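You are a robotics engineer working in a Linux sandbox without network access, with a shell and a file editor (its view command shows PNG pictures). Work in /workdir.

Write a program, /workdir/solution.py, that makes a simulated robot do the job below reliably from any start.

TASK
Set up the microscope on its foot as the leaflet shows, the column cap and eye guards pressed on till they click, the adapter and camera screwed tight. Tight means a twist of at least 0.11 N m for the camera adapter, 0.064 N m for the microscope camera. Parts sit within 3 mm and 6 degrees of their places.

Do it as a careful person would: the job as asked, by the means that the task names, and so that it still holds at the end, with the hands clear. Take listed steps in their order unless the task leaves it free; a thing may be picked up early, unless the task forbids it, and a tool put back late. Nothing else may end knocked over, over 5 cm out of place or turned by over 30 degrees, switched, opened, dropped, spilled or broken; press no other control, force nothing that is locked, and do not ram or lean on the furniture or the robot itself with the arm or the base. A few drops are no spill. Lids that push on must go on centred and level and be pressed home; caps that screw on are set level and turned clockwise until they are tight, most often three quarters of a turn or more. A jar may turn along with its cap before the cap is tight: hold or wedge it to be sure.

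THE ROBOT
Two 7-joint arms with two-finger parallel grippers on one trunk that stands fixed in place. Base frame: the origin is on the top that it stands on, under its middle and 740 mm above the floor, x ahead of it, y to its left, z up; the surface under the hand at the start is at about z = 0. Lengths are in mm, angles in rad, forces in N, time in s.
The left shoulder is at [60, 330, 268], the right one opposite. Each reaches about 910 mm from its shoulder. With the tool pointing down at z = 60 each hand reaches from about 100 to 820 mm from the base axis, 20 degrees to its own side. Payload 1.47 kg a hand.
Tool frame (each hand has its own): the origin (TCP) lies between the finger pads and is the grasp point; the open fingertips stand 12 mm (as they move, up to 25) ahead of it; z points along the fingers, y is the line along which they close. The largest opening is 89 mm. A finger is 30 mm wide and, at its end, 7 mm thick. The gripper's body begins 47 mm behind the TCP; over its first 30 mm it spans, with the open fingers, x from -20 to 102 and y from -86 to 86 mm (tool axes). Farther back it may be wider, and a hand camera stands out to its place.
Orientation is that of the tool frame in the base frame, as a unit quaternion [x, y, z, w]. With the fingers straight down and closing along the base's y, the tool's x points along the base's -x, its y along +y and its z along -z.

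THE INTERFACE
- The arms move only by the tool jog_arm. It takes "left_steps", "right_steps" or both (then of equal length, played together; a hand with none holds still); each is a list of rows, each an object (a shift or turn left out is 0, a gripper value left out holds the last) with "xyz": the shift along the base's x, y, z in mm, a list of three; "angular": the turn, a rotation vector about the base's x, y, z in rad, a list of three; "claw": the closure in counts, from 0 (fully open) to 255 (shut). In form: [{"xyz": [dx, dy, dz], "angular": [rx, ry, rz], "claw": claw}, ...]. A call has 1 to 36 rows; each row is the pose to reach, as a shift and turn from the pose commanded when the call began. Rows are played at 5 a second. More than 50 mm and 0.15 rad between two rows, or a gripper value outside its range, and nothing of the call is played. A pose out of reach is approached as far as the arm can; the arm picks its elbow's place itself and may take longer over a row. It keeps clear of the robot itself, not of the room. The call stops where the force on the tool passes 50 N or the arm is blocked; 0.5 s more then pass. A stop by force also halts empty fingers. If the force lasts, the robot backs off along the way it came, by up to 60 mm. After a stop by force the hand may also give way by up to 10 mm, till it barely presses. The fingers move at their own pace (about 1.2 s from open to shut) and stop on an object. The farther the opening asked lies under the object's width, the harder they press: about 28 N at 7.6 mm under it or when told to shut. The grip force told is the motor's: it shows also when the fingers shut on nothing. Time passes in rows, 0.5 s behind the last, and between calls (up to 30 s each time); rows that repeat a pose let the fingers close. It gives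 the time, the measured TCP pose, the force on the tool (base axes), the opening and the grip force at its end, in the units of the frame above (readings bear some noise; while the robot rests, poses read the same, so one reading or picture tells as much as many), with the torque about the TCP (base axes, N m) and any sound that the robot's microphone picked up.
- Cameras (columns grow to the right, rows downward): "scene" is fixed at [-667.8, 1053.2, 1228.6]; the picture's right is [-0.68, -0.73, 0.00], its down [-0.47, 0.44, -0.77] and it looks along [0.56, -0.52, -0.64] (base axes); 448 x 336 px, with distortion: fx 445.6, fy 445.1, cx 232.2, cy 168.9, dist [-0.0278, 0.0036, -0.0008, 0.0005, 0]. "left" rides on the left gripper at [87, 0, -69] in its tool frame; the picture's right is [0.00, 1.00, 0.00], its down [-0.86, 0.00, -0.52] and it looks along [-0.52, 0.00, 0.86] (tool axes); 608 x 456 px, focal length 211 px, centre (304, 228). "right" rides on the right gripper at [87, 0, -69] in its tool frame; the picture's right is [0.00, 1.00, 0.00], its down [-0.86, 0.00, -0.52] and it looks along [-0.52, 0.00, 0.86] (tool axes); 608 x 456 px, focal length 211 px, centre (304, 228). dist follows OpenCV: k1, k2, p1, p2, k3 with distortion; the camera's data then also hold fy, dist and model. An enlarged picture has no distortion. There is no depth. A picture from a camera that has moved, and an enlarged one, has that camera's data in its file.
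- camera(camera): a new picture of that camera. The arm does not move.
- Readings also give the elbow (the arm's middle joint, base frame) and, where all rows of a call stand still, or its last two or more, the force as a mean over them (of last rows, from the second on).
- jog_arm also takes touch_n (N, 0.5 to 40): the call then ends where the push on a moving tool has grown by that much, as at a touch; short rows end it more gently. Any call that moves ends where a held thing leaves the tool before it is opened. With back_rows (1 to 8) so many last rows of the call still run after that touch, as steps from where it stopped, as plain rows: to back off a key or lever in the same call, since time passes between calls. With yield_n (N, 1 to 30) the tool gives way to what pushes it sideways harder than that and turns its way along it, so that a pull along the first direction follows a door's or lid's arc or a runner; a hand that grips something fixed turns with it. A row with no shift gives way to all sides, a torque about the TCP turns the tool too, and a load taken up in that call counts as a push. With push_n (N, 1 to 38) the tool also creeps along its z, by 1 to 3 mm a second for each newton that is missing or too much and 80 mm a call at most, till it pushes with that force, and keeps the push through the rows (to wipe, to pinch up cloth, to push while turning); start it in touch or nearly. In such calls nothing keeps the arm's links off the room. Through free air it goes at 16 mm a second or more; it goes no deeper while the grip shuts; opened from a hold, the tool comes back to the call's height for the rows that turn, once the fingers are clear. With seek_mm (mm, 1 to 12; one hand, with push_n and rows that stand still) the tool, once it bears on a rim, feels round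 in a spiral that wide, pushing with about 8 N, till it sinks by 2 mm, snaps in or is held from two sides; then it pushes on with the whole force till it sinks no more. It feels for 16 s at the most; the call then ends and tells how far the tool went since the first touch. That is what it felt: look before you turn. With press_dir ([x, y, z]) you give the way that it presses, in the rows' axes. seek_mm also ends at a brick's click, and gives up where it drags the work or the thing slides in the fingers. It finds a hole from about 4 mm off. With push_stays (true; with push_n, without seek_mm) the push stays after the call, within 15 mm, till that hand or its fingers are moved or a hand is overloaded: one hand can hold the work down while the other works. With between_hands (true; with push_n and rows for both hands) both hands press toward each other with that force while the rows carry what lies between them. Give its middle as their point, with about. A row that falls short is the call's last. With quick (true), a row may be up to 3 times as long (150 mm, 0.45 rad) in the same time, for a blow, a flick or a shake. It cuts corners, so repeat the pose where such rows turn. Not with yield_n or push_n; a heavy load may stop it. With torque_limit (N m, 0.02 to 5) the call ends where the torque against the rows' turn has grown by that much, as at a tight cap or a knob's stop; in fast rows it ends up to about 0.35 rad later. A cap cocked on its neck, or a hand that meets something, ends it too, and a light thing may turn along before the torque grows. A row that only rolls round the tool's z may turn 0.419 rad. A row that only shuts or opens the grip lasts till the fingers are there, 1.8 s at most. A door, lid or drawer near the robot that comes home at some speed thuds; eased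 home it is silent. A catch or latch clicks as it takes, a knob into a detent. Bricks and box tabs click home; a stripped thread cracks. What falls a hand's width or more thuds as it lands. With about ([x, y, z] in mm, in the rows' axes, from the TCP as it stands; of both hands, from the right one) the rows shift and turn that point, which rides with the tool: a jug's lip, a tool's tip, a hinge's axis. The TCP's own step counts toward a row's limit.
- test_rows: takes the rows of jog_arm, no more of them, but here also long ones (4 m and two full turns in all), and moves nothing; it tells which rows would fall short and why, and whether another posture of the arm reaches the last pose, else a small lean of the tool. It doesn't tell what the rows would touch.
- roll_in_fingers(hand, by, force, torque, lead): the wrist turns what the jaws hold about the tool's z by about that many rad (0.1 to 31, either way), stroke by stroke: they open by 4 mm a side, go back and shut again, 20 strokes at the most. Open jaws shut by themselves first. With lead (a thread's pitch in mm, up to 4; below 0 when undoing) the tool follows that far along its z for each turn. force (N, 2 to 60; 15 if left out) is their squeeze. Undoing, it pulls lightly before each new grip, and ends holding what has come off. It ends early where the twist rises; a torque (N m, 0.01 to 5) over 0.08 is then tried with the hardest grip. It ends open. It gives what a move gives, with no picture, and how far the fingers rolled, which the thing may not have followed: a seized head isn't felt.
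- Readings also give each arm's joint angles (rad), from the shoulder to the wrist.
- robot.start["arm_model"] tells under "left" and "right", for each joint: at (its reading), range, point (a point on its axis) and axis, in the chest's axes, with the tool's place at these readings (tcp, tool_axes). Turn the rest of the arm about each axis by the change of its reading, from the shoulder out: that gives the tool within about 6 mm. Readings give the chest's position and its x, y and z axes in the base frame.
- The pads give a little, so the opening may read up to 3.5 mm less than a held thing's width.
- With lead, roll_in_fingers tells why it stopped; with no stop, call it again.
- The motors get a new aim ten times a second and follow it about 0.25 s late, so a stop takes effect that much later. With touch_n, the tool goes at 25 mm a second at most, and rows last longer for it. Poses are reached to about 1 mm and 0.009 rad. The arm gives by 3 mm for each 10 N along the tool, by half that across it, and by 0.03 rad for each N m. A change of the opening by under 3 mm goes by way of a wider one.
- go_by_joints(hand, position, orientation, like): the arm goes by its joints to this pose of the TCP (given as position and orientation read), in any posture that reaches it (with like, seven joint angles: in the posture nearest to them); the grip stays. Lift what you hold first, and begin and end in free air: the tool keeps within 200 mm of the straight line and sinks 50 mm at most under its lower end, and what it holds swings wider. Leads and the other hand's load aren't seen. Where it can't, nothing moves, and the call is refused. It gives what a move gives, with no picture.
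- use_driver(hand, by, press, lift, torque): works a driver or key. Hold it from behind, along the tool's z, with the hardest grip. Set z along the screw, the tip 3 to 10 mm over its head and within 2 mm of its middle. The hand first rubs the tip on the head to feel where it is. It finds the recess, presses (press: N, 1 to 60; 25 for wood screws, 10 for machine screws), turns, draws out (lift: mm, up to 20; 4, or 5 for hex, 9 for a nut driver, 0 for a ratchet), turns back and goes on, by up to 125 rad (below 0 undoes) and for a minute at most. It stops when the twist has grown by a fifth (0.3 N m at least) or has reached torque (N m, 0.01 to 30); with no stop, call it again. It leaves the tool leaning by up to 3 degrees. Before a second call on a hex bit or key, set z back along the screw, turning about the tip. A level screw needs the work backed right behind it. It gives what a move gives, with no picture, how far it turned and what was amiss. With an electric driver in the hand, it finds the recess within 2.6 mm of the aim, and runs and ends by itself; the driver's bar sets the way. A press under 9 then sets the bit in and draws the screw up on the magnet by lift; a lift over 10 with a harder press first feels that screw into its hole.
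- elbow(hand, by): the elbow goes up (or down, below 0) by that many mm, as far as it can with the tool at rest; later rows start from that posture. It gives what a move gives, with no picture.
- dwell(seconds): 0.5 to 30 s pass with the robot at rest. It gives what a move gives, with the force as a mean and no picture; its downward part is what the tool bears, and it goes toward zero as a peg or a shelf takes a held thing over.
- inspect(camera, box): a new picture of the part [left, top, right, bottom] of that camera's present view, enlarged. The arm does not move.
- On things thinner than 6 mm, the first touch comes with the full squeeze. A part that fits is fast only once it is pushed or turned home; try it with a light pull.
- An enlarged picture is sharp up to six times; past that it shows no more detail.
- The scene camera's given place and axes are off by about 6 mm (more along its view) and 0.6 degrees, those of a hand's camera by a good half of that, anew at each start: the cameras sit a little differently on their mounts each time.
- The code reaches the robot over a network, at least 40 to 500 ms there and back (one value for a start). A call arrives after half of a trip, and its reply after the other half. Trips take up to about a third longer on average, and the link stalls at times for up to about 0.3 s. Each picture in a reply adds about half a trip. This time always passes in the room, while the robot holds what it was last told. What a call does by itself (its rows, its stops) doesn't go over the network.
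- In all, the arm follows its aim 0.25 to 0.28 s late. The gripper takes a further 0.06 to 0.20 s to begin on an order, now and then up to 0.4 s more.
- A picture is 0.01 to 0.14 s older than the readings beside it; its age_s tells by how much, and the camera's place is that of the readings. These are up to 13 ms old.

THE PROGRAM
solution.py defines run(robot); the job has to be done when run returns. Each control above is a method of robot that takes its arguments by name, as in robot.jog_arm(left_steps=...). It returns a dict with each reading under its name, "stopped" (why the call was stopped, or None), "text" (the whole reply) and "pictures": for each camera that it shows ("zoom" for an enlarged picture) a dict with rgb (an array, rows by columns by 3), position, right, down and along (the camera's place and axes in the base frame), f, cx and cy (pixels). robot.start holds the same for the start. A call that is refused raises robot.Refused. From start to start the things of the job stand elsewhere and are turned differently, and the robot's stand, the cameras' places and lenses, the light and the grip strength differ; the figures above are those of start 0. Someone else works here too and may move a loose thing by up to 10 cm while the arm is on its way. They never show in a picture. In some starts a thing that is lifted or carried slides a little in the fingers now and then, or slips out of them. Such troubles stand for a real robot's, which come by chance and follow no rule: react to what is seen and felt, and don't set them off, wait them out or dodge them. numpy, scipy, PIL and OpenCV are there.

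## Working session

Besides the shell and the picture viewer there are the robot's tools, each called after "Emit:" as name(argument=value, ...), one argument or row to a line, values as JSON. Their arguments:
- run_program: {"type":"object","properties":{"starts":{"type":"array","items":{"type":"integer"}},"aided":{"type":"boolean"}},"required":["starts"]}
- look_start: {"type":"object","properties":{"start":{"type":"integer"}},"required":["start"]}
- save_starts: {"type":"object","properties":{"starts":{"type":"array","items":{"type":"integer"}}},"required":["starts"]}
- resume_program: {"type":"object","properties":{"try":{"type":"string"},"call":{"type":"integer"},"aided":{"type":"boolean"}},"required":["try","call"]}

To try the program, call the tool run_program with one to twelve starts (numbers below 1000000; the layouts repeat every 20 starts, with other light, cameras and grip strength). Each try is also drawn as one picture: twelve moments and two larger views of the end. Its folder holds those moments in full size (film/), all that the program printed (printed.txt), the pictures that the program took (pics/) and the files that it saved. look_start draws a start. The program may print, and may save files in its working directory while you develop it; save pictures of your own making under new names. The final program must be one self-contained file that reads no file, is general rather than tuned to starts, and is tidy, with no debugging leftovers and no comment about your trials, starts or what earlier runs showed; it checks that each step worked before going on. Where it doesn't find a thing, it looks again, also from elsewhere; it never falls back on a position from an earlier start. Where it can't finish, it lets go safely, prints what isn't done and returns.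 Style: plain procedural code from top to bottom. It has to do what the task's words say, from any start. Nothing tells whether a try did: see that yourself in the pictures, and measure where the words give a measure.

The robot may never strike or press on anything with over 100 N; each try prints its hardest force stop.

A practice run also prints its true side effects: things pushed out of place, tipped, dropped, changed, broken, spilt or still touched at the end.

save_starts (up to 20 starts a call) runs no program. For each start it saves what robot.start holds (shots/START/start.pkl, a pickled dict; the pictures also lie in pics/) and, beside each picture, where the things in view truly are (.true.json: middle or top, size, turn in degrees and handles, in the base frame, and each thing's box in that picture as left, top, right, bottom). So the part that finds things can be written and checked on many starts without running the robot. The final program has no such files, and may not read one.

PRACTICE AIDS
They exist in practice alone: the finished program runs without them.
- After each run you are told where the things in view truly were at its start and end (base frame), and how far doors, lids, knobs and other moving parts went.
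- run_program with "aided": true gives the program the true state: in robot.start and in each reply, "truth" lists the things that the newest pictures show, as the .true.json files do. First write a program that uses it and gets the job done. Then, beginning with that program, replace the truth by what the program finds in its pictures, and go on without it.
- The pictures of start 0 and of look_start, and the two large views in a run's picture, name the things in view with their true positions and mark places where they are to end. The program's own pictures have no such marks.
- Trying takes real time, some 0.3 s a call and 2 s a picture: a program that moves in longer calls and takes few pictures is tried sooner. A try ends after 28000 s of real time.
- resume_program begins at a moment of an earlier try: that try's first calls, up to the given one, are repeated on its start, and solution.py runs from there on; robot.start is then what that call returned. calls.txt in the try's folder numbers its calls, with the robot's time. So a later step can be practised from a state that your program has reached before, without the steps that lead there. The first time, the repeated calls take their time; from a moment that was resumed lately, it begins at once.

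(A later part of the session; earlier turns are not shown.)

```bash
cd /workdir && ls -la . src dev runs | head -100 && wc -l src/*.py dev/hook.py
```

```text
.:
total 100
drwxr-xr-x  9 agent agent  4096 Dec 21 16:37 .
drwxr-xr-x 22 root  root   4096 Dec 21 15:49 ..
drwxr-xr-x  2 agent agent  4096 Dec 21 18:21 dev
drwxr-xr-x  2 agent agent  4096 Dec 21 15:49 pics
drwxr-xr-x 35 agent agent  4096 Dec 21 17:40 runs
drwxr-xr-x 22 agent agent  4096 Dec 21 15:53 shots
-rw-r--r--  1 agent agent 57927 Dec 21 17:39 solution.py
drwxr-xr-x  2 agent agent  4096 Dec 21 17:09 src
drwxr-xr-x  3 agent agent  4096 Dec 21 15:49 start0
drwxr-xr-x  2 agent agent  4096 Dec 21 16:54 v

dev:
total 188
drwxr-xr-x 2 agent agent  4096 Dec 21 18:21 .
drwxr-xr-x 9 agent agent  4096 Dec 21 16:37 ..
-rw-r--r-- 1 agent agent  1873 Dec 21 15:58 base0.py
-rw-r--r-- 1 agent agent  1052 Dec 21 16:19 c1.py
-rw-r--r-- 1 agent agent  2958 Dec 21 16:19 c2.py
-rw-r--r-- 1 agent agent   962 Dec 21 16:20 c3.py
-rw-r--r-- 1 agent agent  1282 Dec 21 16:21 c4.py
-rw-r--r-- 1 agent agent   338 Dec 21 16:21 c5.py
-rw-r--r-- 1 agent agent   780 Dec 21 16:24 c6.py
-rw-r--r-- 1 agent agent   604 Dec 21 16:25 c7.py
-rw-r--r-- 1 agent agent  1372 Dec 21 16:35 c8.py
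-rw-r--r-- 1 agent agent  4832 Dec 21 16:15 calib.py
-rw-r--r-- 1 agent agent   293 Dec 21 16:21 cams0.pkl
-rw-r--r-- 1 agent agent  1362 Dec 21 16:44 data.py
-rw-r--r-- 1 agent agent  6266 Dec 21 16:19 geo.py
-rw-r--r-- 1 agent agent  1255 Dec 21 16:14 grid.py
-rw-r--r-- 1 agent agent  1912 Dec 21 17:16 hook.py
-rw-r--r-- 1 agent agent   388 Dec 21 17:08 k1.py
-rw-r--r-- 1 agent agent 49627 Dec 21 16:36 layouts.pkl
-rw-r--r-- 1 agent agent  4279 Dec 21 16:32 models0.py
-rw-r--r-- 1 agent agent  2273 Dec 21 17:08 oldik.py
-rw-r--r-- 1 agent agent   515 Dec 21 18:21 pics.py
-rw-r--r-- 1 agent agent   345 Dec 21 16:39 rec.py
-rw-r--r-- 1 agent agent  2791 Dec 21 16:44 s1.py
-rw-r--r-- 1 agent agent  1010 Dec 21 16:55 s2.py
-rw-r--r-- 1 agent agent   990 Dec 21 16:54 s3.py
-rw-r--r-- 1 agent agent  1444 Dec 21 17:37 s4.py
-rw-r--r-- 1 agent agent  1482 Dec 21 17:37 s5.py
-rw-r--r-- 1 agent agent  1406 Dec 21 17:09 s6.py
-rw-r--r-- 1 agent agent   494 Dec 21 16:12 sheet.py
-rw-r--r-- 1 agent agent  1536 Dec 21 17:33 t_reach.py
-rw-r--r-- 1 agent agent   747 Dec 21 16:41 t_survey.py

runs:
total 140
drwxr-xr-x 35 agent agent 4096 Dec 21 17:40 .
drwxr-xr-x  9 agent agent 4096 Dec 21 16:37 ..
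drwxr-xr-x  4 agent agent 4096 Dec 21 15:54 002_start0
drwxr-xr-x  4 agent agent 4096 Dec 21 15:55 003_start0
drwxr-xr-x  4 agent agent 4096 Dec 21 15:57 004_start0
drwxr-xr-x  4 agent agent 4096 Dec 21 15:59 005_start0
drwxr-xr-x  4 agent agent 4096 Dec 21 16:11 006_start0
drwxr-xr-x  4 agent agent 4096 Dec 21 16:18 007_start0
drwxr-xr-x  4 agent agent 4096 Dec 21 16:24 008_start0
drwxr-xr-x  4 agent agent 4096 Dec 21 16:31 009_start0
drwxr-xr-x  4 agent agent 4096 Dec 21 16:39 010_start1
drwxr-xr-x  4 agent agent 4096 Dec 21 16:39 010_start2
drwxr-xr-x  4 agent agent 4096 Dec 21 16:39 010_start5
drwxr-xr-x  4 agent agent 4096 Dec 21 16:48 011_start20
drwxr-xr-x  4 agent agent 4096 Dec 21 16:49 011_start22
drwxr-xr-x  4 agent agent 4096 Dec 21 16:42 011_start23
drwxr-xr-x  4 agent agent 4096 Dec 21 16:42 011_start24
drwxr-xr-x  4 agent agent 4096 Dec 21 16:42 011_start25
drwxr-xr-x  4 agent agent 4096 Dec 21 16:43 011_start28
drwxr-xr-x  4 agent agent 4096 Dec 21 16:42 011_start31
drwxr-xr-x  4 agent agent 4096 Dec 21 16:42 011_start33
drwxr-xr-x  4 agent agent 4096 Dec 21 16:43 011_start35
drwxr-xr-x  4 agent agent 4096 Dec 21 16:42 011_start36
drwxr-xr-x  4 agent agent 4096 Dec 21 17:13 012_start4
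drwxr-xr-x  4 agent agent 4096 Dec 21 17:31 013_start0
drwxr-xr-x  4 agent agent 4096 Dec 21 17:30 013_start17
drwxr-xr-x  4 agent agent 4096 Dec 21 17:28 013_start18
drwxr-xr-x  4 agent agent 4096 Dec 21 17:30 013_start7
drwxr-xr-x  4 agent agent 4096 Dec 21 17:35 014_start7
drwxr-xr-x  4 agent agent 4096 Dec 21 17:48 015_start10
drwxr-xr-x  4 agent agent 4096 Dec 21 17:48 015_start13
drwxr-xr-x  4 agent agent 4096 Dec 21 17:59 015_start14
drwxr-xr-x  4 agent agent 4096 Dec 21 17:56 015_start17
drwxr-xr-x  4 agent agent 4096 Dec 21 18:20 015_start18
drwxr-xr-x  4 agent agent 4096 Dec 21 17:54 015_start4

src:
total 80
drwxr-xr-x 2 agent agent  4096 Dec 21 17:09 .
drwxr-xr-x 9 agent agent  4096 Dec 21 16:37 ..
-rw-r--r-- 1 agent agent  1183 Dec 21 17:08 10_geometry.py
-rw-r--r-- 1 agent agent  6535 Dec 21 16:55 20_parts.py
-rw-r--r-- 1 agent agent 18973 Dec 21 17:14 30_vision.py
-rw-r--r-- 1 agent agent  4972 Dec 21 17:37 40_arms.py
-rw-r--r-- 1 agent agent  5376 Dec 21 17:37 50_room.py
-rw-r--r-- 1 agent agent  6010 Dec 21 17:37 60_plan.py
-rw-r--r-- 1 agent agent 12966 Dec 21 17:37 70_job.py
   56 src/10_geometry.py
  109 src/20_parts.py
  352 src/30_vision.py
  110 src/40_arms.py
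  111 src/50_room.py
  112 src/60_plan.py
  267 src/70_job.py
   38 dev/hook.py
 1155 total
```

```bash
cd /workdir && cat src/10_geometry.py src/20_parts.py
```

```text
import functools
import itertools

import cv2
import numpy as np
from scipy.spatial.transform import Rotation


# ------------------------------------------------------------------ frames

def frame(x=0., y=0., z=0., yaw=0., pitch=0., roll=0.):
    """A pose as a 4 x 4 matrix, from mm and degrees."""
    T = np.eye(4)
    T[:3, :3] = Rotation.from_euler('ZYX', [yaw, pitch, roll], degrees=True).as_matrix()
    T[:3, 3] = x, y, z
    return T


def nudge(step):
    """A pose from a shift and a rotation vector."""
    T = np.eye(4)
    T[:3, :3] = cv2.Rodrigues(np.array(step[3:6], float))[0]
    T[:3, 3] = step[:3]
    return T


def turn_of(T):
    return Rotation.from_matrix(T[:3, :3]).as_rotvec()


def inv(T):
    return np.linalg.inv(T)


def carry(T, points):
    return np.asarray(points, float) @ T[:3, :3].T + T[:3, 3]


def shifted(T, by):
    U = T.copy()
    U[..., :3, 3] += by
    return U


def norm(v):
    return np.linalg.norm(v, axis=-1)


def unit(v):
    return v / (norm(v)[..., None] + 1e-12)


def apart(A, B):
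    """Distance in mm and angle in degrees between two poses."""
    return norm(A[:3, 3] - B[:3, 3]), np.degrees(norm(turn_of(inv(A) @ B)))


# ------------------------------------------------------------------ shapes

def outline(w, d, r, z):
    """36 points round a rectangle with rounded corners."""
    angle = (np.arange(4)[:, None] + np.linspace(0, 1, 9)) * np.pi / 2
    r = np.clip(r, 0.05, min(w, d) / 2 - 1e-3)
    x = np.array([[1], [-1], [-1], [1]]) * (w / 2 - r) + r * np.cos(angle)
    y = np.array([[1], [1], [-1], [-1]]) * (d / 2 - r) + r * np.sin(angle)
    return np.stack([x.ravel(), y.ravel(), np.full(36, float(z))], 1)


def block(shade, w, d, r, z0, z1, top=0., bottom=0., hole=None, at=np.eye(4)):
    """A rounded prism with bevels at its top and bottom, and points along its facets' edges.

    hole is (width, depth, corner radius, lead-in), open at the top.
    """
    rings = [(w - 2 * bottom, d - 2 * bottom, r - bottom, z0)] if bottom else []
    rings += [(w, d, r, z0 + bottom), (w, d, r, z1 - top)]
    if top:
        rings.append((w - 2 * top, d - 2 * top, r - top, z1))
    hull = np.concatenate([outline(*ring)[::2] for ring in rings])
    if hole:
        hw, hd, hr, lead = hole
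        rings += [(hw + 2 * lead, hd + 2 * lead, hr + lead, z1), (hw, hd, hr, z1 - lead), (hw, hd, hr, z0)]
    corners = np.array([outline(*ring) for ring in rings])
    along, up = np.roll(corners, -1, 1) - corners, corners[1:] - corners[:-1]
    sides = unit(np.cross(along[:-1] + along[1:], up))
    flat = np.broadcast_to([0., 0., 1.], (1, 36, 3))
    facets = np.concatenate([-flat, sides, flat])
    start, step, one, other = (np.concatenate(pair).reshape(-1, 3) for pair in (
        (corners, corners[:-1]), (along, up), (facets[:-1], sides), (facets[1:], np.roll(sides, 1, 1))))
    counts = (norm(step) / 2 + np.arange(len(step)) * 0.618 % 1).astype(int) * (norm(step) > 0.1)
    k = np.repeat(np.arange(len(step)), counts)
    share = (np.concatenate([np.arange(count) for count in counts]) + 0.5) / counts[k]
    points, turn = start[k] + share[:, None] * step[k], at[:3, :3].T
    ring = np.concatenate([np.arange(len(rings)), np.arange(1, len(rings))]).repeat(36)[k]
    return {'shade': shade, 'into': inv(at), 'size': (w, d, r, z0, z1), 'hole': hole, 'hull': carry(at, hull),
            'points': carry(at, points), 'tangents': unit(step[k]) @ turn, 'facets': (one[k] @ turn, other[k] @ turn),
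            'in hole': (ring == len(rings) - 1) & bool(hole)}


def disc(shade, d, z0, z1, top=0., bottom=0., bore=None, at=np.eye(4)):
    """A round block; bore is (diameter, lead-in)."""
    return block(shade, d, d, d / 2, z0, z1, top, bottom, bore and (bore[0], bore[0], bore[0] / 2, bore[1]), at)


def rod(shade, d, start, end, top=0.):
    at = frame(*start)
    at[:3, :3] = Rotation.align_vectors([np.subtract(end, start)], [[0, 0, 1]])[0].as_matrix()
    return disc(shade, d, 0, norm(np.subtract(end, start)), top, at=at)


def distance_to(shape, points):
    """Signed distance from points to a shape's blocks, their holes filled."""
    nearest = np.inf
    for solid in shape:
        w, d, r, z0, z1 = solid['size']
        local = carry(solid['into'], points)
        flat = np.abs(local[..., :2]) - [w / 2 - r, d / 2 - r]
        side = norm(np.maximum(flat, 0)) + np.minimum(flat.max(-1), 0) - r
        end = np.maximum(z0 - local[..., 2], local[..., 2] - z1)
        outside = np.hypot(np.maximum(side, 0), np.maximum(end, 0))
        nearest = np.minimum(nearest, outside + np.minimum(np.maximum(side, end), 0))
    return nearest


# The parts, each upright with its origin under the feature that it is fitted by.
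BOTH = (1, -1)
TUBES = [frame(side * 31, -41, 60.4, roll=35) for side in BOTH]
SHAPES = {
    'foot': [block('white', 164, 220, 20, 0, 18, 2),
             block('white', 53, 43, 6, 18, 78, hole=(36.6, 26.6, 0.3, 2), at=frame(y=80)),
             block('black', 90, 64, 3, 18, 20, hole=(81, 55, 0.3, 0.5), at=frame(y=-15))]
    + [block('metal', 8, 14, 1, 18, 31.3, 1, at=frame(side * 64, -15)) for side in BOTH],
    'clamp': [block('yellow', 80, 54, 3, 0, 12.5, 1, 1)]
    + [block('black', 10, 42.5, 1, 12.5, 15, at=frame(side * 31.4)) for side in BOTH]
    + [block('black', 10, 6, 1, 12.5, 15, at=frame(i * 23.2, j * 18.4)) for i in BOTH for j in BOTH],
    'board': [block('green', 52, 30, 1.5, 0, 1.6), block('metal', 19, 24, 0.3, 1.6, 3, at=frame(-13.5)),
              block('black', 12, 12, 0.2, 1.6, 2.6, at=frame(9))],
    'lamp': [block('black', 25.4, 31.4, 5, 0, 23, 1.5), rod('metal', 6.2, (0, 0, 23), (-3.9, 0, 43)),
             rod('metal', 6.2, (-3.9, 0, 43), (-0.9, 0, 57.2)), rod('metal', 6.2, (-0.9, 0, 57.2), (8.3, 0, 62.7)),
             rod('black', 15, (8.3, 0, 62.7), (22.5, 0, 51.6))],
    'column': [block('steel', 36, 26, 2, 0, 184, 1.5, 1.5), disc('metal', 14, 184, 194, 1.5),
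               block('black', 5, 26.4, 0.2, 20, 170)],
    'sleeve': [block('blue', 46.8, 36.8, 4.3, 0, 36, hole=(36.8, 26.8, 0.3, 1.6))],
    'bracket': [block('white', 50.8, 40.4, 5, 0, 64, hole=(36.8, 26.6, 0.3, 0.1)),
                block('white', 44.3, 44.6, 3, 0, 44, 2, at=frame(y=-44)),
                disc('white', 65.8, 0, 14.2, bore=(48, 2), at=frame(y=-95))]
    + [rod('black', 34.5, (side * 22, -42, 24), (side * 37.7, -42, 24), 2) for side in BOTH],
    'cap': [disc('black', 30, 0, 14, 2.7)],
    'zoom': [block('white', 54, 56, 7, 26.7, 83, 1.5, 1), disc('black', 46.6, 0, 26.7),
             block('metal', 32, 24, 2, 83, 96, 1.8)]
    + [rod('black', 24, (side * 27, 0, 42.4), (side * 37, 0, 42.4), 1.5) for side in BOTH],
    'head': [block('black', 53.8, 55.6, 3, 0, 15.3), block('white', 54, 72, 7, 15.3, 47.8, 3.9, 2, at=frame(y=8.3)),
             disc('metal', 22, 47.8, 55, 1.5, at=frame(y=22.4)), disc('black', 15.7, 55, 55.2, at=frame(y=22.4))]
    + [disc('black', 31.9, -22.9, 0, bore=(23.6, 1.5), at=tube) for tube in TUBES]
    + [disc('white', 38, -44, -22.9, 2.8, 3, at=tube) for tube in TUBES],
    'eyepiece': [disc('metal', 22.5, 0, 18.3), disc('black', 30, 18.3, 43.9, 1.5, 1),
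                 disc('black', 25.7, 43.9, 49.3, 1.5), disc('lens', 17.8, 49.3, 49.5)],
    'guard': [disc('black', 35, 0, 14, bore=(26.6, 2.2))],
    'adapter': [disc('metal', 32, 0, 30, 1.5), disc('black', 23.8, 30, 34.5, 1)],
    'camera': [disc('black', 34, 0, 8), block('blue', 46, 46, 5, 8, 40, 1.5, 1.5)],
}

# How many turns about its axis leave a part looking the same.
SYMMETRY = {'foot': 1, 'clamp': 2, 'board': 1, 'lamp': 1, 'column': 2, 'sleeve': 2, 'bracket': 1, 'cap': 24,
            'zoom': 2, 'head': 1, 'eyepiece': 24, 'guard': 24, 'adapter': 24, 'camera': 4}
```

```bash
cd /workdir && cat src/30_vision.py
```

```text
# ------------------------------------------------------------------ pictures

HANDS = ('left', 'right')
MOUNT = frame(87, 0, -69, yaw=90, roll=-31.16)
mounts = {}         # each hand camera's pose in its tool frame
table_tints = {}    # the table's tint in each hand camera
templates = {}      # colour samples of the parts, by kind, rest and direction of view

# Brightness, blueness and greenness, as logarithms relative to the table.
COLOURS = {'table': ((-0.25, 0.35), (-0.06, 0.05), (-0.04, 0.04)),
           'light': ((-0.2, 2), (0.09, 0.35), (-0.12, 0.02)),
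           'grey': ((-0.75, 2), (-0.07, 0.35), (-0.12, 0.04)),
           'dull': ((-0.85, -0.15), (-0.07, 0.14), (-0.07, 0.04)),
           'black': ((-9, -0.52), (-0.4, 0.4), (-0.15, 0.15)),
           'blue': ((-9, 2), (0.38, 9), (-9, 0.04)),
           'green': ((-9, 0.2), (0.12, 9), (0.04, 9)),
           'yellow': ((-0.9, 2), (-9, -0.25), (0.06, 9))}
# The colour that each shade shows on top and on the side.
LOOKS = {'white': ('light', 'grey'), 'metal': ('light', 'grey'), 'steel': ('light', 'dull'), 'lens': ('blue', 'black')}
SLABS = np.array([[np.cos(k * np.pi / 8), np.sin(k * np.pi / 8), 0] for k in range(8)] + [[0, 0, 1]])


def finger_tip(gap):
    """How far the fingertips stand ahead of the TCP."""
    return np.sqrt(54.7 ** 2 - (gap / 2 - 9.4) ** 2) - 30


@functools.cache
def arm_bases():
    """The arms' pedestals and the post between them."""
    pedestals = [disc('white', d, 0, z, at=frame(*shoulder(hand)[:2])) for hand in HANDS for d, z in ((126, 10), (95, 330))]
    return pedestals + [disc('black', 100, 0, 110, at=frame(-10)), rod('black', 60, (0, 0, 100), (-165, 0, 730))]


@functools.cache
def gripper_shape(gap):
    tip = finger_tip(gap)
    shape = [block('black', 48, 106, 8, -80, -42), block('black', 70, 106, 20, -260, -80),
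             block('black', 26, 34, 1, -125, -80, at=frame(-47)), block('black', 38, 34, 1, -125, -62, at=frame(91))]
    for side in BOTH:
        shape += [block('black', 32, 11, 1, tip - 42, tip, at=frame(y=side * (gap / 2 + 5.5))),
                  block('black', 22, 15, 1, tip - 50, tip - 10, at=frame(y=side * (gap / 2 + 9))),
                  block('black', 24, 26, 1, 0, 52, at=frame(0, side * (gap / 2 + 4), tip - 44, roll=-side * 141))]
    return shape


def view_of(hand, picture, position, gap):
    """A hand camera's picture with the tool's pose at that moment."""
    axes = np.column_stack([picture['right'], picture['down'], picture['along']])
    tool = frame(*position)
    tool[:3, :3] = Rotation.from_matrix(axes).as_matrix() @ MOUNT[:3, :3].T
    return {'hand': hand, 'tool': tool, 'gripper': gripper_shape(round(gap)), 'f': picture['f'],
            'centre': np.array([picture['cx'], picture['cy']]) - 0.5,
            'image': cv2.GaussianBlur(picture['rgb'].astype(np.float32), (0, 0), 0.7)}


def camera_pose(view):
    return view['tool'] @ mounts[view['hand']]


def project(view, points):
    """Pixels and depths of points in the base frame."""
    local = carry(inv(camera_pose(view)), points)
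    depth = np.maximum(local[..., 2], 1)
    return local[..., :2] / depth[..., None] * view['f'] + view['centre'], depth


def rays(view, stride=1):
    """For each pixel, the point 1 mm ahead of the camera that it shows."""
    rows, columns = view['image'].shape[:2]
    pixels = np.stack(np.meshgrid(np.arange(0, columns, stride), np.arange(0, rows, stride)), -1)
    return carry(camera_pose(view), np.insert((pixels - view['centre']) / view['f'], 2, 1, -1))


def span(eye, points, w, d, r, z0, z1):
    """Where rays from the eye to points enter and leave a prism, as shares of their length."""
    half = np.append(np.abs(SLABS[:8, :2]) @ [w / 2 - r, d / 2 - r] + r, (z1 - z0) / 2)
    start = SLABS @ (eye - [0, 0, (z0 + z1) / 2])
    along = (points - eye) @ SLABS.T + 1e-9
    one, other = (-half - start) / along, (half - start) / along
    return np.minimum(one, other).max(-1), np.maximum(one, other).min(-1)


def strikes(shape, eye, points, grow=0.):
    """For each block and each ray from the eye to a point, at what share of the ray they meet."""
    shares = []
    for solid in shape:
        start, ends = carry(solid['into'], eye), carry(solid['into'], points)
        w, d, r, z0, z1 = solid['size']
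        near, far = span(start, ends, w + 2 * grow, d + 2 * grow, r, z0 - grow, z1 + grow)
        if solid['hole']:
            hw, hd, hr, _ = solid['hole']
            enters, leaves = span(start, ends, hw - 2 * grow, hd - 2 * grow, hr - max(grow, 0), z0 - 9, z1 + 9)
            near = np.where(enters <= near, np.maximum(near, leaves), near)
        shares.append(np.where((near < far) & (near > 0), near, np.inf))
    return np.array(shares)


def tints(view):
    red, green, blue = np.moveaxis(np.log(view['image'] + 4), 2, 0)
    return np.stack([red, blue - red, green - (red + blue) / 2], -1)


def learn_table_tint(hand, views):
    """Takes the commonest tint on the plane just before the robot as the table's."""
    samples = []
    for view in views:
        eye, ahead = camera_pose(view)[:3, 3], rays(view, 4)[:65]
        x = eye[0] + (ahead[..., 0] - eye[0]) * eye[2] / (eye[2] - ahead[..., 2])
        samples.append(tints(view)[::4, ::4][:65][(x > 50) & (x < 450)])
    samples = np.concatenate(samples)
    counts, edges = np.histogram(samples[:, 1], np.arange(-1, 1, 0.04))
    table_tints[hand] = np.median(samples[np.abs(samples[:, 1] - edges[counts.argmax()] - 0.02) < 0.05], 0)


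def colours(view):
    """How well each pixel fits each colour, from 0 to 1; 'open' is where the robot hides nothing."""
    if 'colours' not in view:
        tint = tints(view) - table_tints[view['hand']].astype(np.float32)
        plain = tint[::4, ::4][(np.abs(tint[::4, ::4]) < [0.5, 0.04, 0.03]).all(-1)]
        if len(plain) > 500:
            tint -= np.percentile(plain, [60, 50, 50], 0).diagonal()
        fits = {}
        for name, ranges in COLOURS.items():
            low, high = np.float32(ranges).T
            fits[name] = np.clip(np.minimum(tint - low, high - tint) / np.float32([0.2, 0.04, 0.03]) + 0.5, 0, 1).prod(-1)
        fits['grey'] *= 1 - 0.8 * fits['table']
        fits['dull'] *= 1 - 0.8 * fits['table']
        ahead, camera = rays(view, 4), camera_pose(view)
        shares = np.vstack([strikes(view['gripper'], mounts[view['hand']][:3, 3], carry(inv(view['tool']), ahead), 2),
                            strikes(arm_bases(), camera[:3, 3], ahead)])
        fits['open'] = cv2.resize(np.float32(np.isinf(shares).all(0)), tint.shape[1::-1])
        view['colours'] = fits
    return view['colours']


def sample(plane, pixels, outside=0.):
    """A picture's values at pixels, which are given as rows by columns by 2."""
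    pixels = pixels.astype(np.float32)
    return np.concatenate([cv2.remap(plane, pixels[k:k + 30000], None, cv2.INTER_LINEAR, borderValue=outside)
                           for k in range(0, len(pixels), 30000)])


# ------------------------------------------------------------------ finding parts by their colours

@functools.cache
def corners(kind):
    return np.concatenate([solid['hull'] for solid in SHAPES[kind]])


@functools.cache
def middle(kind):
    return (corners(kind).min(0) + corners(kind).max(0)) / 2


@functools.cache
def radius(kind):
    return norm(corners(kind) - middle(kind)).max()


def own_colours(kind):
    return {name for solid in SHAPES[kind] for name in LOOKS.get(solid['shade'], [solid['shade']])}


def template(kind, rest, bearing, slope):
    """Points on and just round a resting part as seen from one direction, with the colour due at each."""
    key = kind, rest.round(2).tobytes(), bearing, slope
    if key not in templates:
        shape, size = SHAPES[kind], radius(kind) + 6
        towards = inv(rest) @ frame(*carry(rest, middle(kind)), yaw=bearing, pitch=slope)
        eye = carry(towards, [0, 0, 350])
        chance = np.random.default_rng(0)
        ends = carry(towards, chance.uniform(-size, size, (1500, 3)) * [1, 1, 0])
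        shares = strikes(shape, eye, ends)
        grown = strikes(shape, eye, ends, 2.5 + size / 12).min(0)
        around_it = np.isfinite(grown) & np.isinf(strikes(shape, eye, ends, 1.5).min(0))
        hit = np.isfinite(shares.min(0))
        points = eye + (ends - eye) * np.where(hit, shares.min(0), np.minimum(grown, 2))[:, None]
        on_top = distance_to(shape, points + rest[2, :3]) - distance_to(shape, points) > 0.6
        looks = np.array([LOOKS.get(solid['shade'], (solid['shade'],) * 2) for solid in shape])
        due = np.array([[list(COLOURS).index(name) for name in look] for look in looks])[shares.argmin(0), 1 - on_top]
        weights = hit / np.sqrt(np.bincount(due[hit], minlength=len(COLOURS))[due] + 5)
        weights = 0.65 * weights / weights.sum() + 0.35 * around_it / around_it.sum()
        order = np.argsort(due * hit, kind='stable')
        picks = order[np.searchsorted(np.cumsum(weights[order]), (np.arange(128) * 0.618 + 0.004) % 1)]
        templates[key] = carry(rest, points[picks]), (due * hit)[picks]
    return templates[key]


def likeness_in(view, kind, rest, places, samples):
    """The summed colour fit and the number of visible samples, for a resting part at each place (x, y, yaw)."""
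    fits = colours(view)
    if kind not in view:
        own = np.max([fits[name] for name in own_colours(kind)], 0)
        planes = [np.maximum(fits['table'], 0.75 * (1 - own))] + [fits[name] for name in COLOURS][1:]
        view[kind] = np.pad(np.uint8(255 * fits['open'] * (planes + [own * 0 + 1])), ((0, 0), (1, 1), (1, 1)))
    planes = view[kind]
    sight = camera_pose(view)[:3, 3] - np.insert(places[:, :2], 2, carry(rest, middle(kind))[2], 1)
    bearings = np.round((np.degrees(np.arctan2(sight[:, 1], sight[:, 0])) - places[:, 2]) / 20).astype(int) % 18
    slopes = np.round(np.degrees(np.arccos(unit(sight)[:, 2])) / 15).astype(int)
    bins, which = np.unique(slopes * 18 + bearings * (slopes > 0), return_inverse=True)
    found = [template(kind, rest, 20 * (k % 18), 15 * (k // 18)) for k in bins]
    points, due = (np.array([entry[k][:samples] for entry in found])[which] for k in (0, 1))
    flat = (points[..., 0] + 1j * points[..., 1]) * np.exp(1j * np.radians(places[:, 2:]))
    pixels, _ = project(view, np.stack([flat.real + places[:, :1], flat.imag + places[:, 1:2], points[..., 2]], -1))
    u, v = np.moveaxis(np.clip(pixels + 1.5, 0, np.array(planes.shape[:0:-1]) - 1).astype(int), -1, 0)
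    return planes[due, v, u].mean(1) / 255, planes[-1, v, u].mean(1) / 255


def sharpness(view, points):
    """The weight of a view for points: high when they are near, 0 when they are out of the picture."""
    pixels, depth = project(view, points)
    inside = (np.abs(pixels - [304, 228]) < [340, 260]).all(-1)
    return inside * (depth < 700) * np.minimum(view['f'] / depth, 1) ** 2


def likeness(views, kind, rest, places, samples=128):
    """How well the colours fit a part that rests at each of these places (x, y, yaw), from 0 to 1."""
    total, weight = np.full(len(places), 0.005), np.full(len(places), 0.02)
    for view in views:
        share = sharpness(view, np.insert(places[:, :2], 2, carry(rest, middle(kind))[2], 1))
        seen = share > 0
        if seen.any():
            fit, visible = likeness_in(view, kind, rest, places[seen], samples)
            total[seen] += share[seen] * fit * visible
            weight[seen] += share[seen] * visible ** 2
    return total / weight


def coverage(views, names, points):
    """How far points show one of these colours, as a mean over the views that see them."""
    total, weight = 0, 0.02
    for view in views:
        fits, pixels, share = colours(view), project(view, points)[0], sharpness(view, points)
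        total = total + share * sample(np.max([fits[name] for name in names], 0) * fits['open'], pixels)
        weight = weight + share * sample(fits['open'], pixels)
    return total / weight


def spot(views, kind, rest, region):
    """The likeliest poses of a resting part within a region (x0, x1, y0, y1), as (likeness, pose)."""
    size = radius(kind)
    pace = 1.5 + size / 14
    rest = shifted(rest, -carry(rest, middle(kind)) * [1, 1, 0])
    cells = np.stack(np.meshgrid(np.arange(*region[:2], pace), np.arange(*region[2:], pace)), -1)
    centres = np.insert(cells, 2, carry(rest, middle(kind))[2], -1)
    own = coverage(views, own_colours(kind), centres)
    bare = cv2.blur(coverage(views, ['table'], centres * [1, 1, 0]), (int(2.6 * size / pace) | 1,) * 2)
    cells = cells[(cv2.blur(own, (9, 9)) > 0.4) & (bare > 0.08)]
    yaws = np.arange(0, 360 / SYMMETRY[kind] if rest[2, 2] > 0.99 else 360, 15)
    places = np.column_stack([np.repeat(cells, len(yaws), 0), np.tile(yaws, len(cells))])
    for samples, keep in ((10, 5000), (40, 600), (128, 600)):
        scores = [likeness(views, kind, rest, part, samples) for part in np.array_split(places, len(places) // 20000 + 1)]
        places = places[np.argsort(-np.concatenate(scores))[:keep]]
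    steps = np.array(list(itertools.product((0, -1, 1), repeat=3))) * [pace, pace, 12 * (len(yaws) > 1)]
    spots = []
    while len(places) and len(spots) < 8:
        best = places[0]
        places = places[norm(places[:, :2] - best[:2]) > 0.6 * size]
        for share in (0.6, 0.4, 0.2):
            scores = likeness(views, kind, rest, best + share * steps)
            best = best + share * steps[scores.argmax()]
        spots.append((scores.max(), frame(best[0], best[1], 0, best[2]) @ rest))
    return sorted(spots, key=lambda entry: -entry[0])


# ------------------------------------------------------------------ measuring parts by their edges

def visible_edges(view, kind, pose, others):
    """Points and tangents, in the part's frame, of the outlines and creases that a view should show."""
    shape = SHAPES[kind]
    eye = carry(inv(pose), camera_pose(view)[:3, 3])
    points, tangents, owners, rims = [], [], [], []
    for k, solid in enumerate(shape):
        one, other = solid['facets']
        front = [((eye - solid['points']) * facet).sum(1) > 0 for facet in (one, other)]
        keep = (front[0] != front[1]) | front[0] & ((one * other).sum(1) < 0.85)
        points.append(solid['points'][keep])
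        tangents.append(solid['tangents'][keep])
        owners.append(np.where(solid['in hole'][keep], -1, k))
        rims.append((front[0] != front[1])[keep])
    points, tangents, owners, rims = map(np.concatenate, (points, tangents, owners, rims))
    hidden = ((strikes(shape, eye, points, -0.2) < 0.999) & (np.arange(len(shape))[:, None] != owners)).any(0)
    blockers = [(SHAPES[name], place, -0.3) for name, place in others] + [(view['gripper'], view['tool'], 0.5)]
    for blocker, place, grow in blockers:
        into = inv(place) @ pose
        hidden |= (strikes(blocker, carry(into, eye), carry(into, points), grow) < 0.999).any(0)
    hidden |= (np.abs(project(view, carry(pose, points))[0] - [304, 228]) > [298, 222]).any(1)
    return points[~hidden], tangents[~hidden], rims[~hidden]


def nearest_edges(view, pixels, normals, reach):
    """How far along its normal the picture's edge lies from each pixel, and how distinct it is."""
    steps = np.arange(-int(reach) - 3, int(reach) + 4)
    tangents = normals[:, ::-1] * [-1, 1]
    profile = sum(sample(view['image'], (pixels + side * tangents)[:, None] + normals[:, None] * steps[:, None])
                  for side in (-1.5, 0, 1.5)) / 3
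    slope = norm(profile[:, 2:] - profile[:, :-2])
    contrast = (slope / (profile[:, 1:-1].mean(2) + 40))[:, 1:-1]
    peaks = (slope[:, 1:-1] >= slope[:, :-2]) & (slope[:, 1:-1] > slope[:, 2:]) & (contrast > 0.035)
    merit = peaks * np.sqrt(contrast) * np.exp(-1.2 * (steps[2:-2] / reach) ** 2)
    row, k = np.arange(len(pixels)), merit.argmax(1)
    before, at, after = slope[row, k], slope[row, k + 1], slope[row, k + 2]
    offsets = steps[2:-2][k] + np.clip((before - after) / np.minimum(2 * (before - 2 * at + after), -1e-6), -1, 1)
    return offsets, (merit[row, k] > 0) * np.minimum(contrast[row, k] / 0.25, 1)


def fit_edges(views, kind, pose, axes, spread, reach, others=(), calibrate=False):
    """Moves a part's pose till its edges lie on those in the views; gives it and the share of outline found.

    spread is how far the part may be off along and about the given axes, in mm and degrees.
    With calibrate, the places of the cameras on their mounts are fitted too.
    """
    mount_spread = np.array([3, 3, 3, 0.5, 0.5, 0.5]) * (1 if calibrate else 1e-6)
    spread = np.concatenate([spread, mount_spread, mount_spread]) * np.tile(np.repeat([1, np.pi / 180], 3), 3)
    state, start, mounted, found = np.zeros(18), pose, dict(mounts), []
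    for step_reach in np.append(np.geomspace(reach, 0.8, 7), [0.7, 0.6]):
        normal, pull, found = np.diag(spread ** -2.), -state / spread ** 2, []
        for view in views:
            points, tangents, rims = visible_edges(view, kind, pose, others)
            if len(points) < 8:
                continue
            points, camera = carry(pose, points), camera_pose(view)
            pixels, depth = project(view, points)
            normals = unit(project(view, points + 0.1 * tangents @ pose[:3, :3].T)[0] - pixels)[:, ::-1] * [-1, 1]
            scale = view['f'] / np.median(depth)
            offsets, weights = nearest_edges(view, pixels, normals, max(step_reach * scale, 1.5))
            found.append(((np.abs(offsets) < 0.5 + 0.5 * scale) & (weights > 0.2))[rims])
            weights = 0.3 * weights / (1 + (offsets / max(0.4 * step_reach * scale, 0.6)) ** 2) / (0.3 + 0.15 * scale) ** 2
            local = carry(inv(camera), points)
            rate = np.column_stack([normals, -(normals * local[:, :2]).sum(1) / depth]) * view['f'] / depth[:, None]
            along_axes = rate @ camera[:3, :3].T @ axes[:3, :3]
            jacobian = np.zeros((len(points), 18))
            jacobian[:, :6] = np.hstack([along_axes, np.cross(carry(inv(axes), points) - state[:3], along_axes)])
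            first = 6 + 6 * HANDS.index(view['hand'])
            jacobian[:, first:first + 6] = -np.hstack([rate, np.cross(local, rate)])
            normal += jacobian.T @ (jacobian * weights[:, None])
            pull += jacobian.T @ (weights * offsets)
        state += spread * np.linalg.solve(normal * np.outer(spread, spread), pull * spread)
        pose = axes @ nudge(state[:6]) @ inv(axes) @ start
        if calibrate:
            mounts.update({hand: mounted[hand] @ nudge(state[6 + 6 * k:]) for k, hand in enumerate(HANDS)})
    found = np.concatenate(found + [np.zeros(3, bool)])
    return pose, found.mean()


def fit_resting(views, kind, pose, reach, others=(), calibrate=False):
    """Fits a part that can only have slid or turned on the table."""
    axes = frame(*carry(pose, middle(kind)))
    return fit_edges(views, kind, pose, axes, [10, 10, 0.02, 0.01, 0.01, 10], reach, others, calibrate)
```

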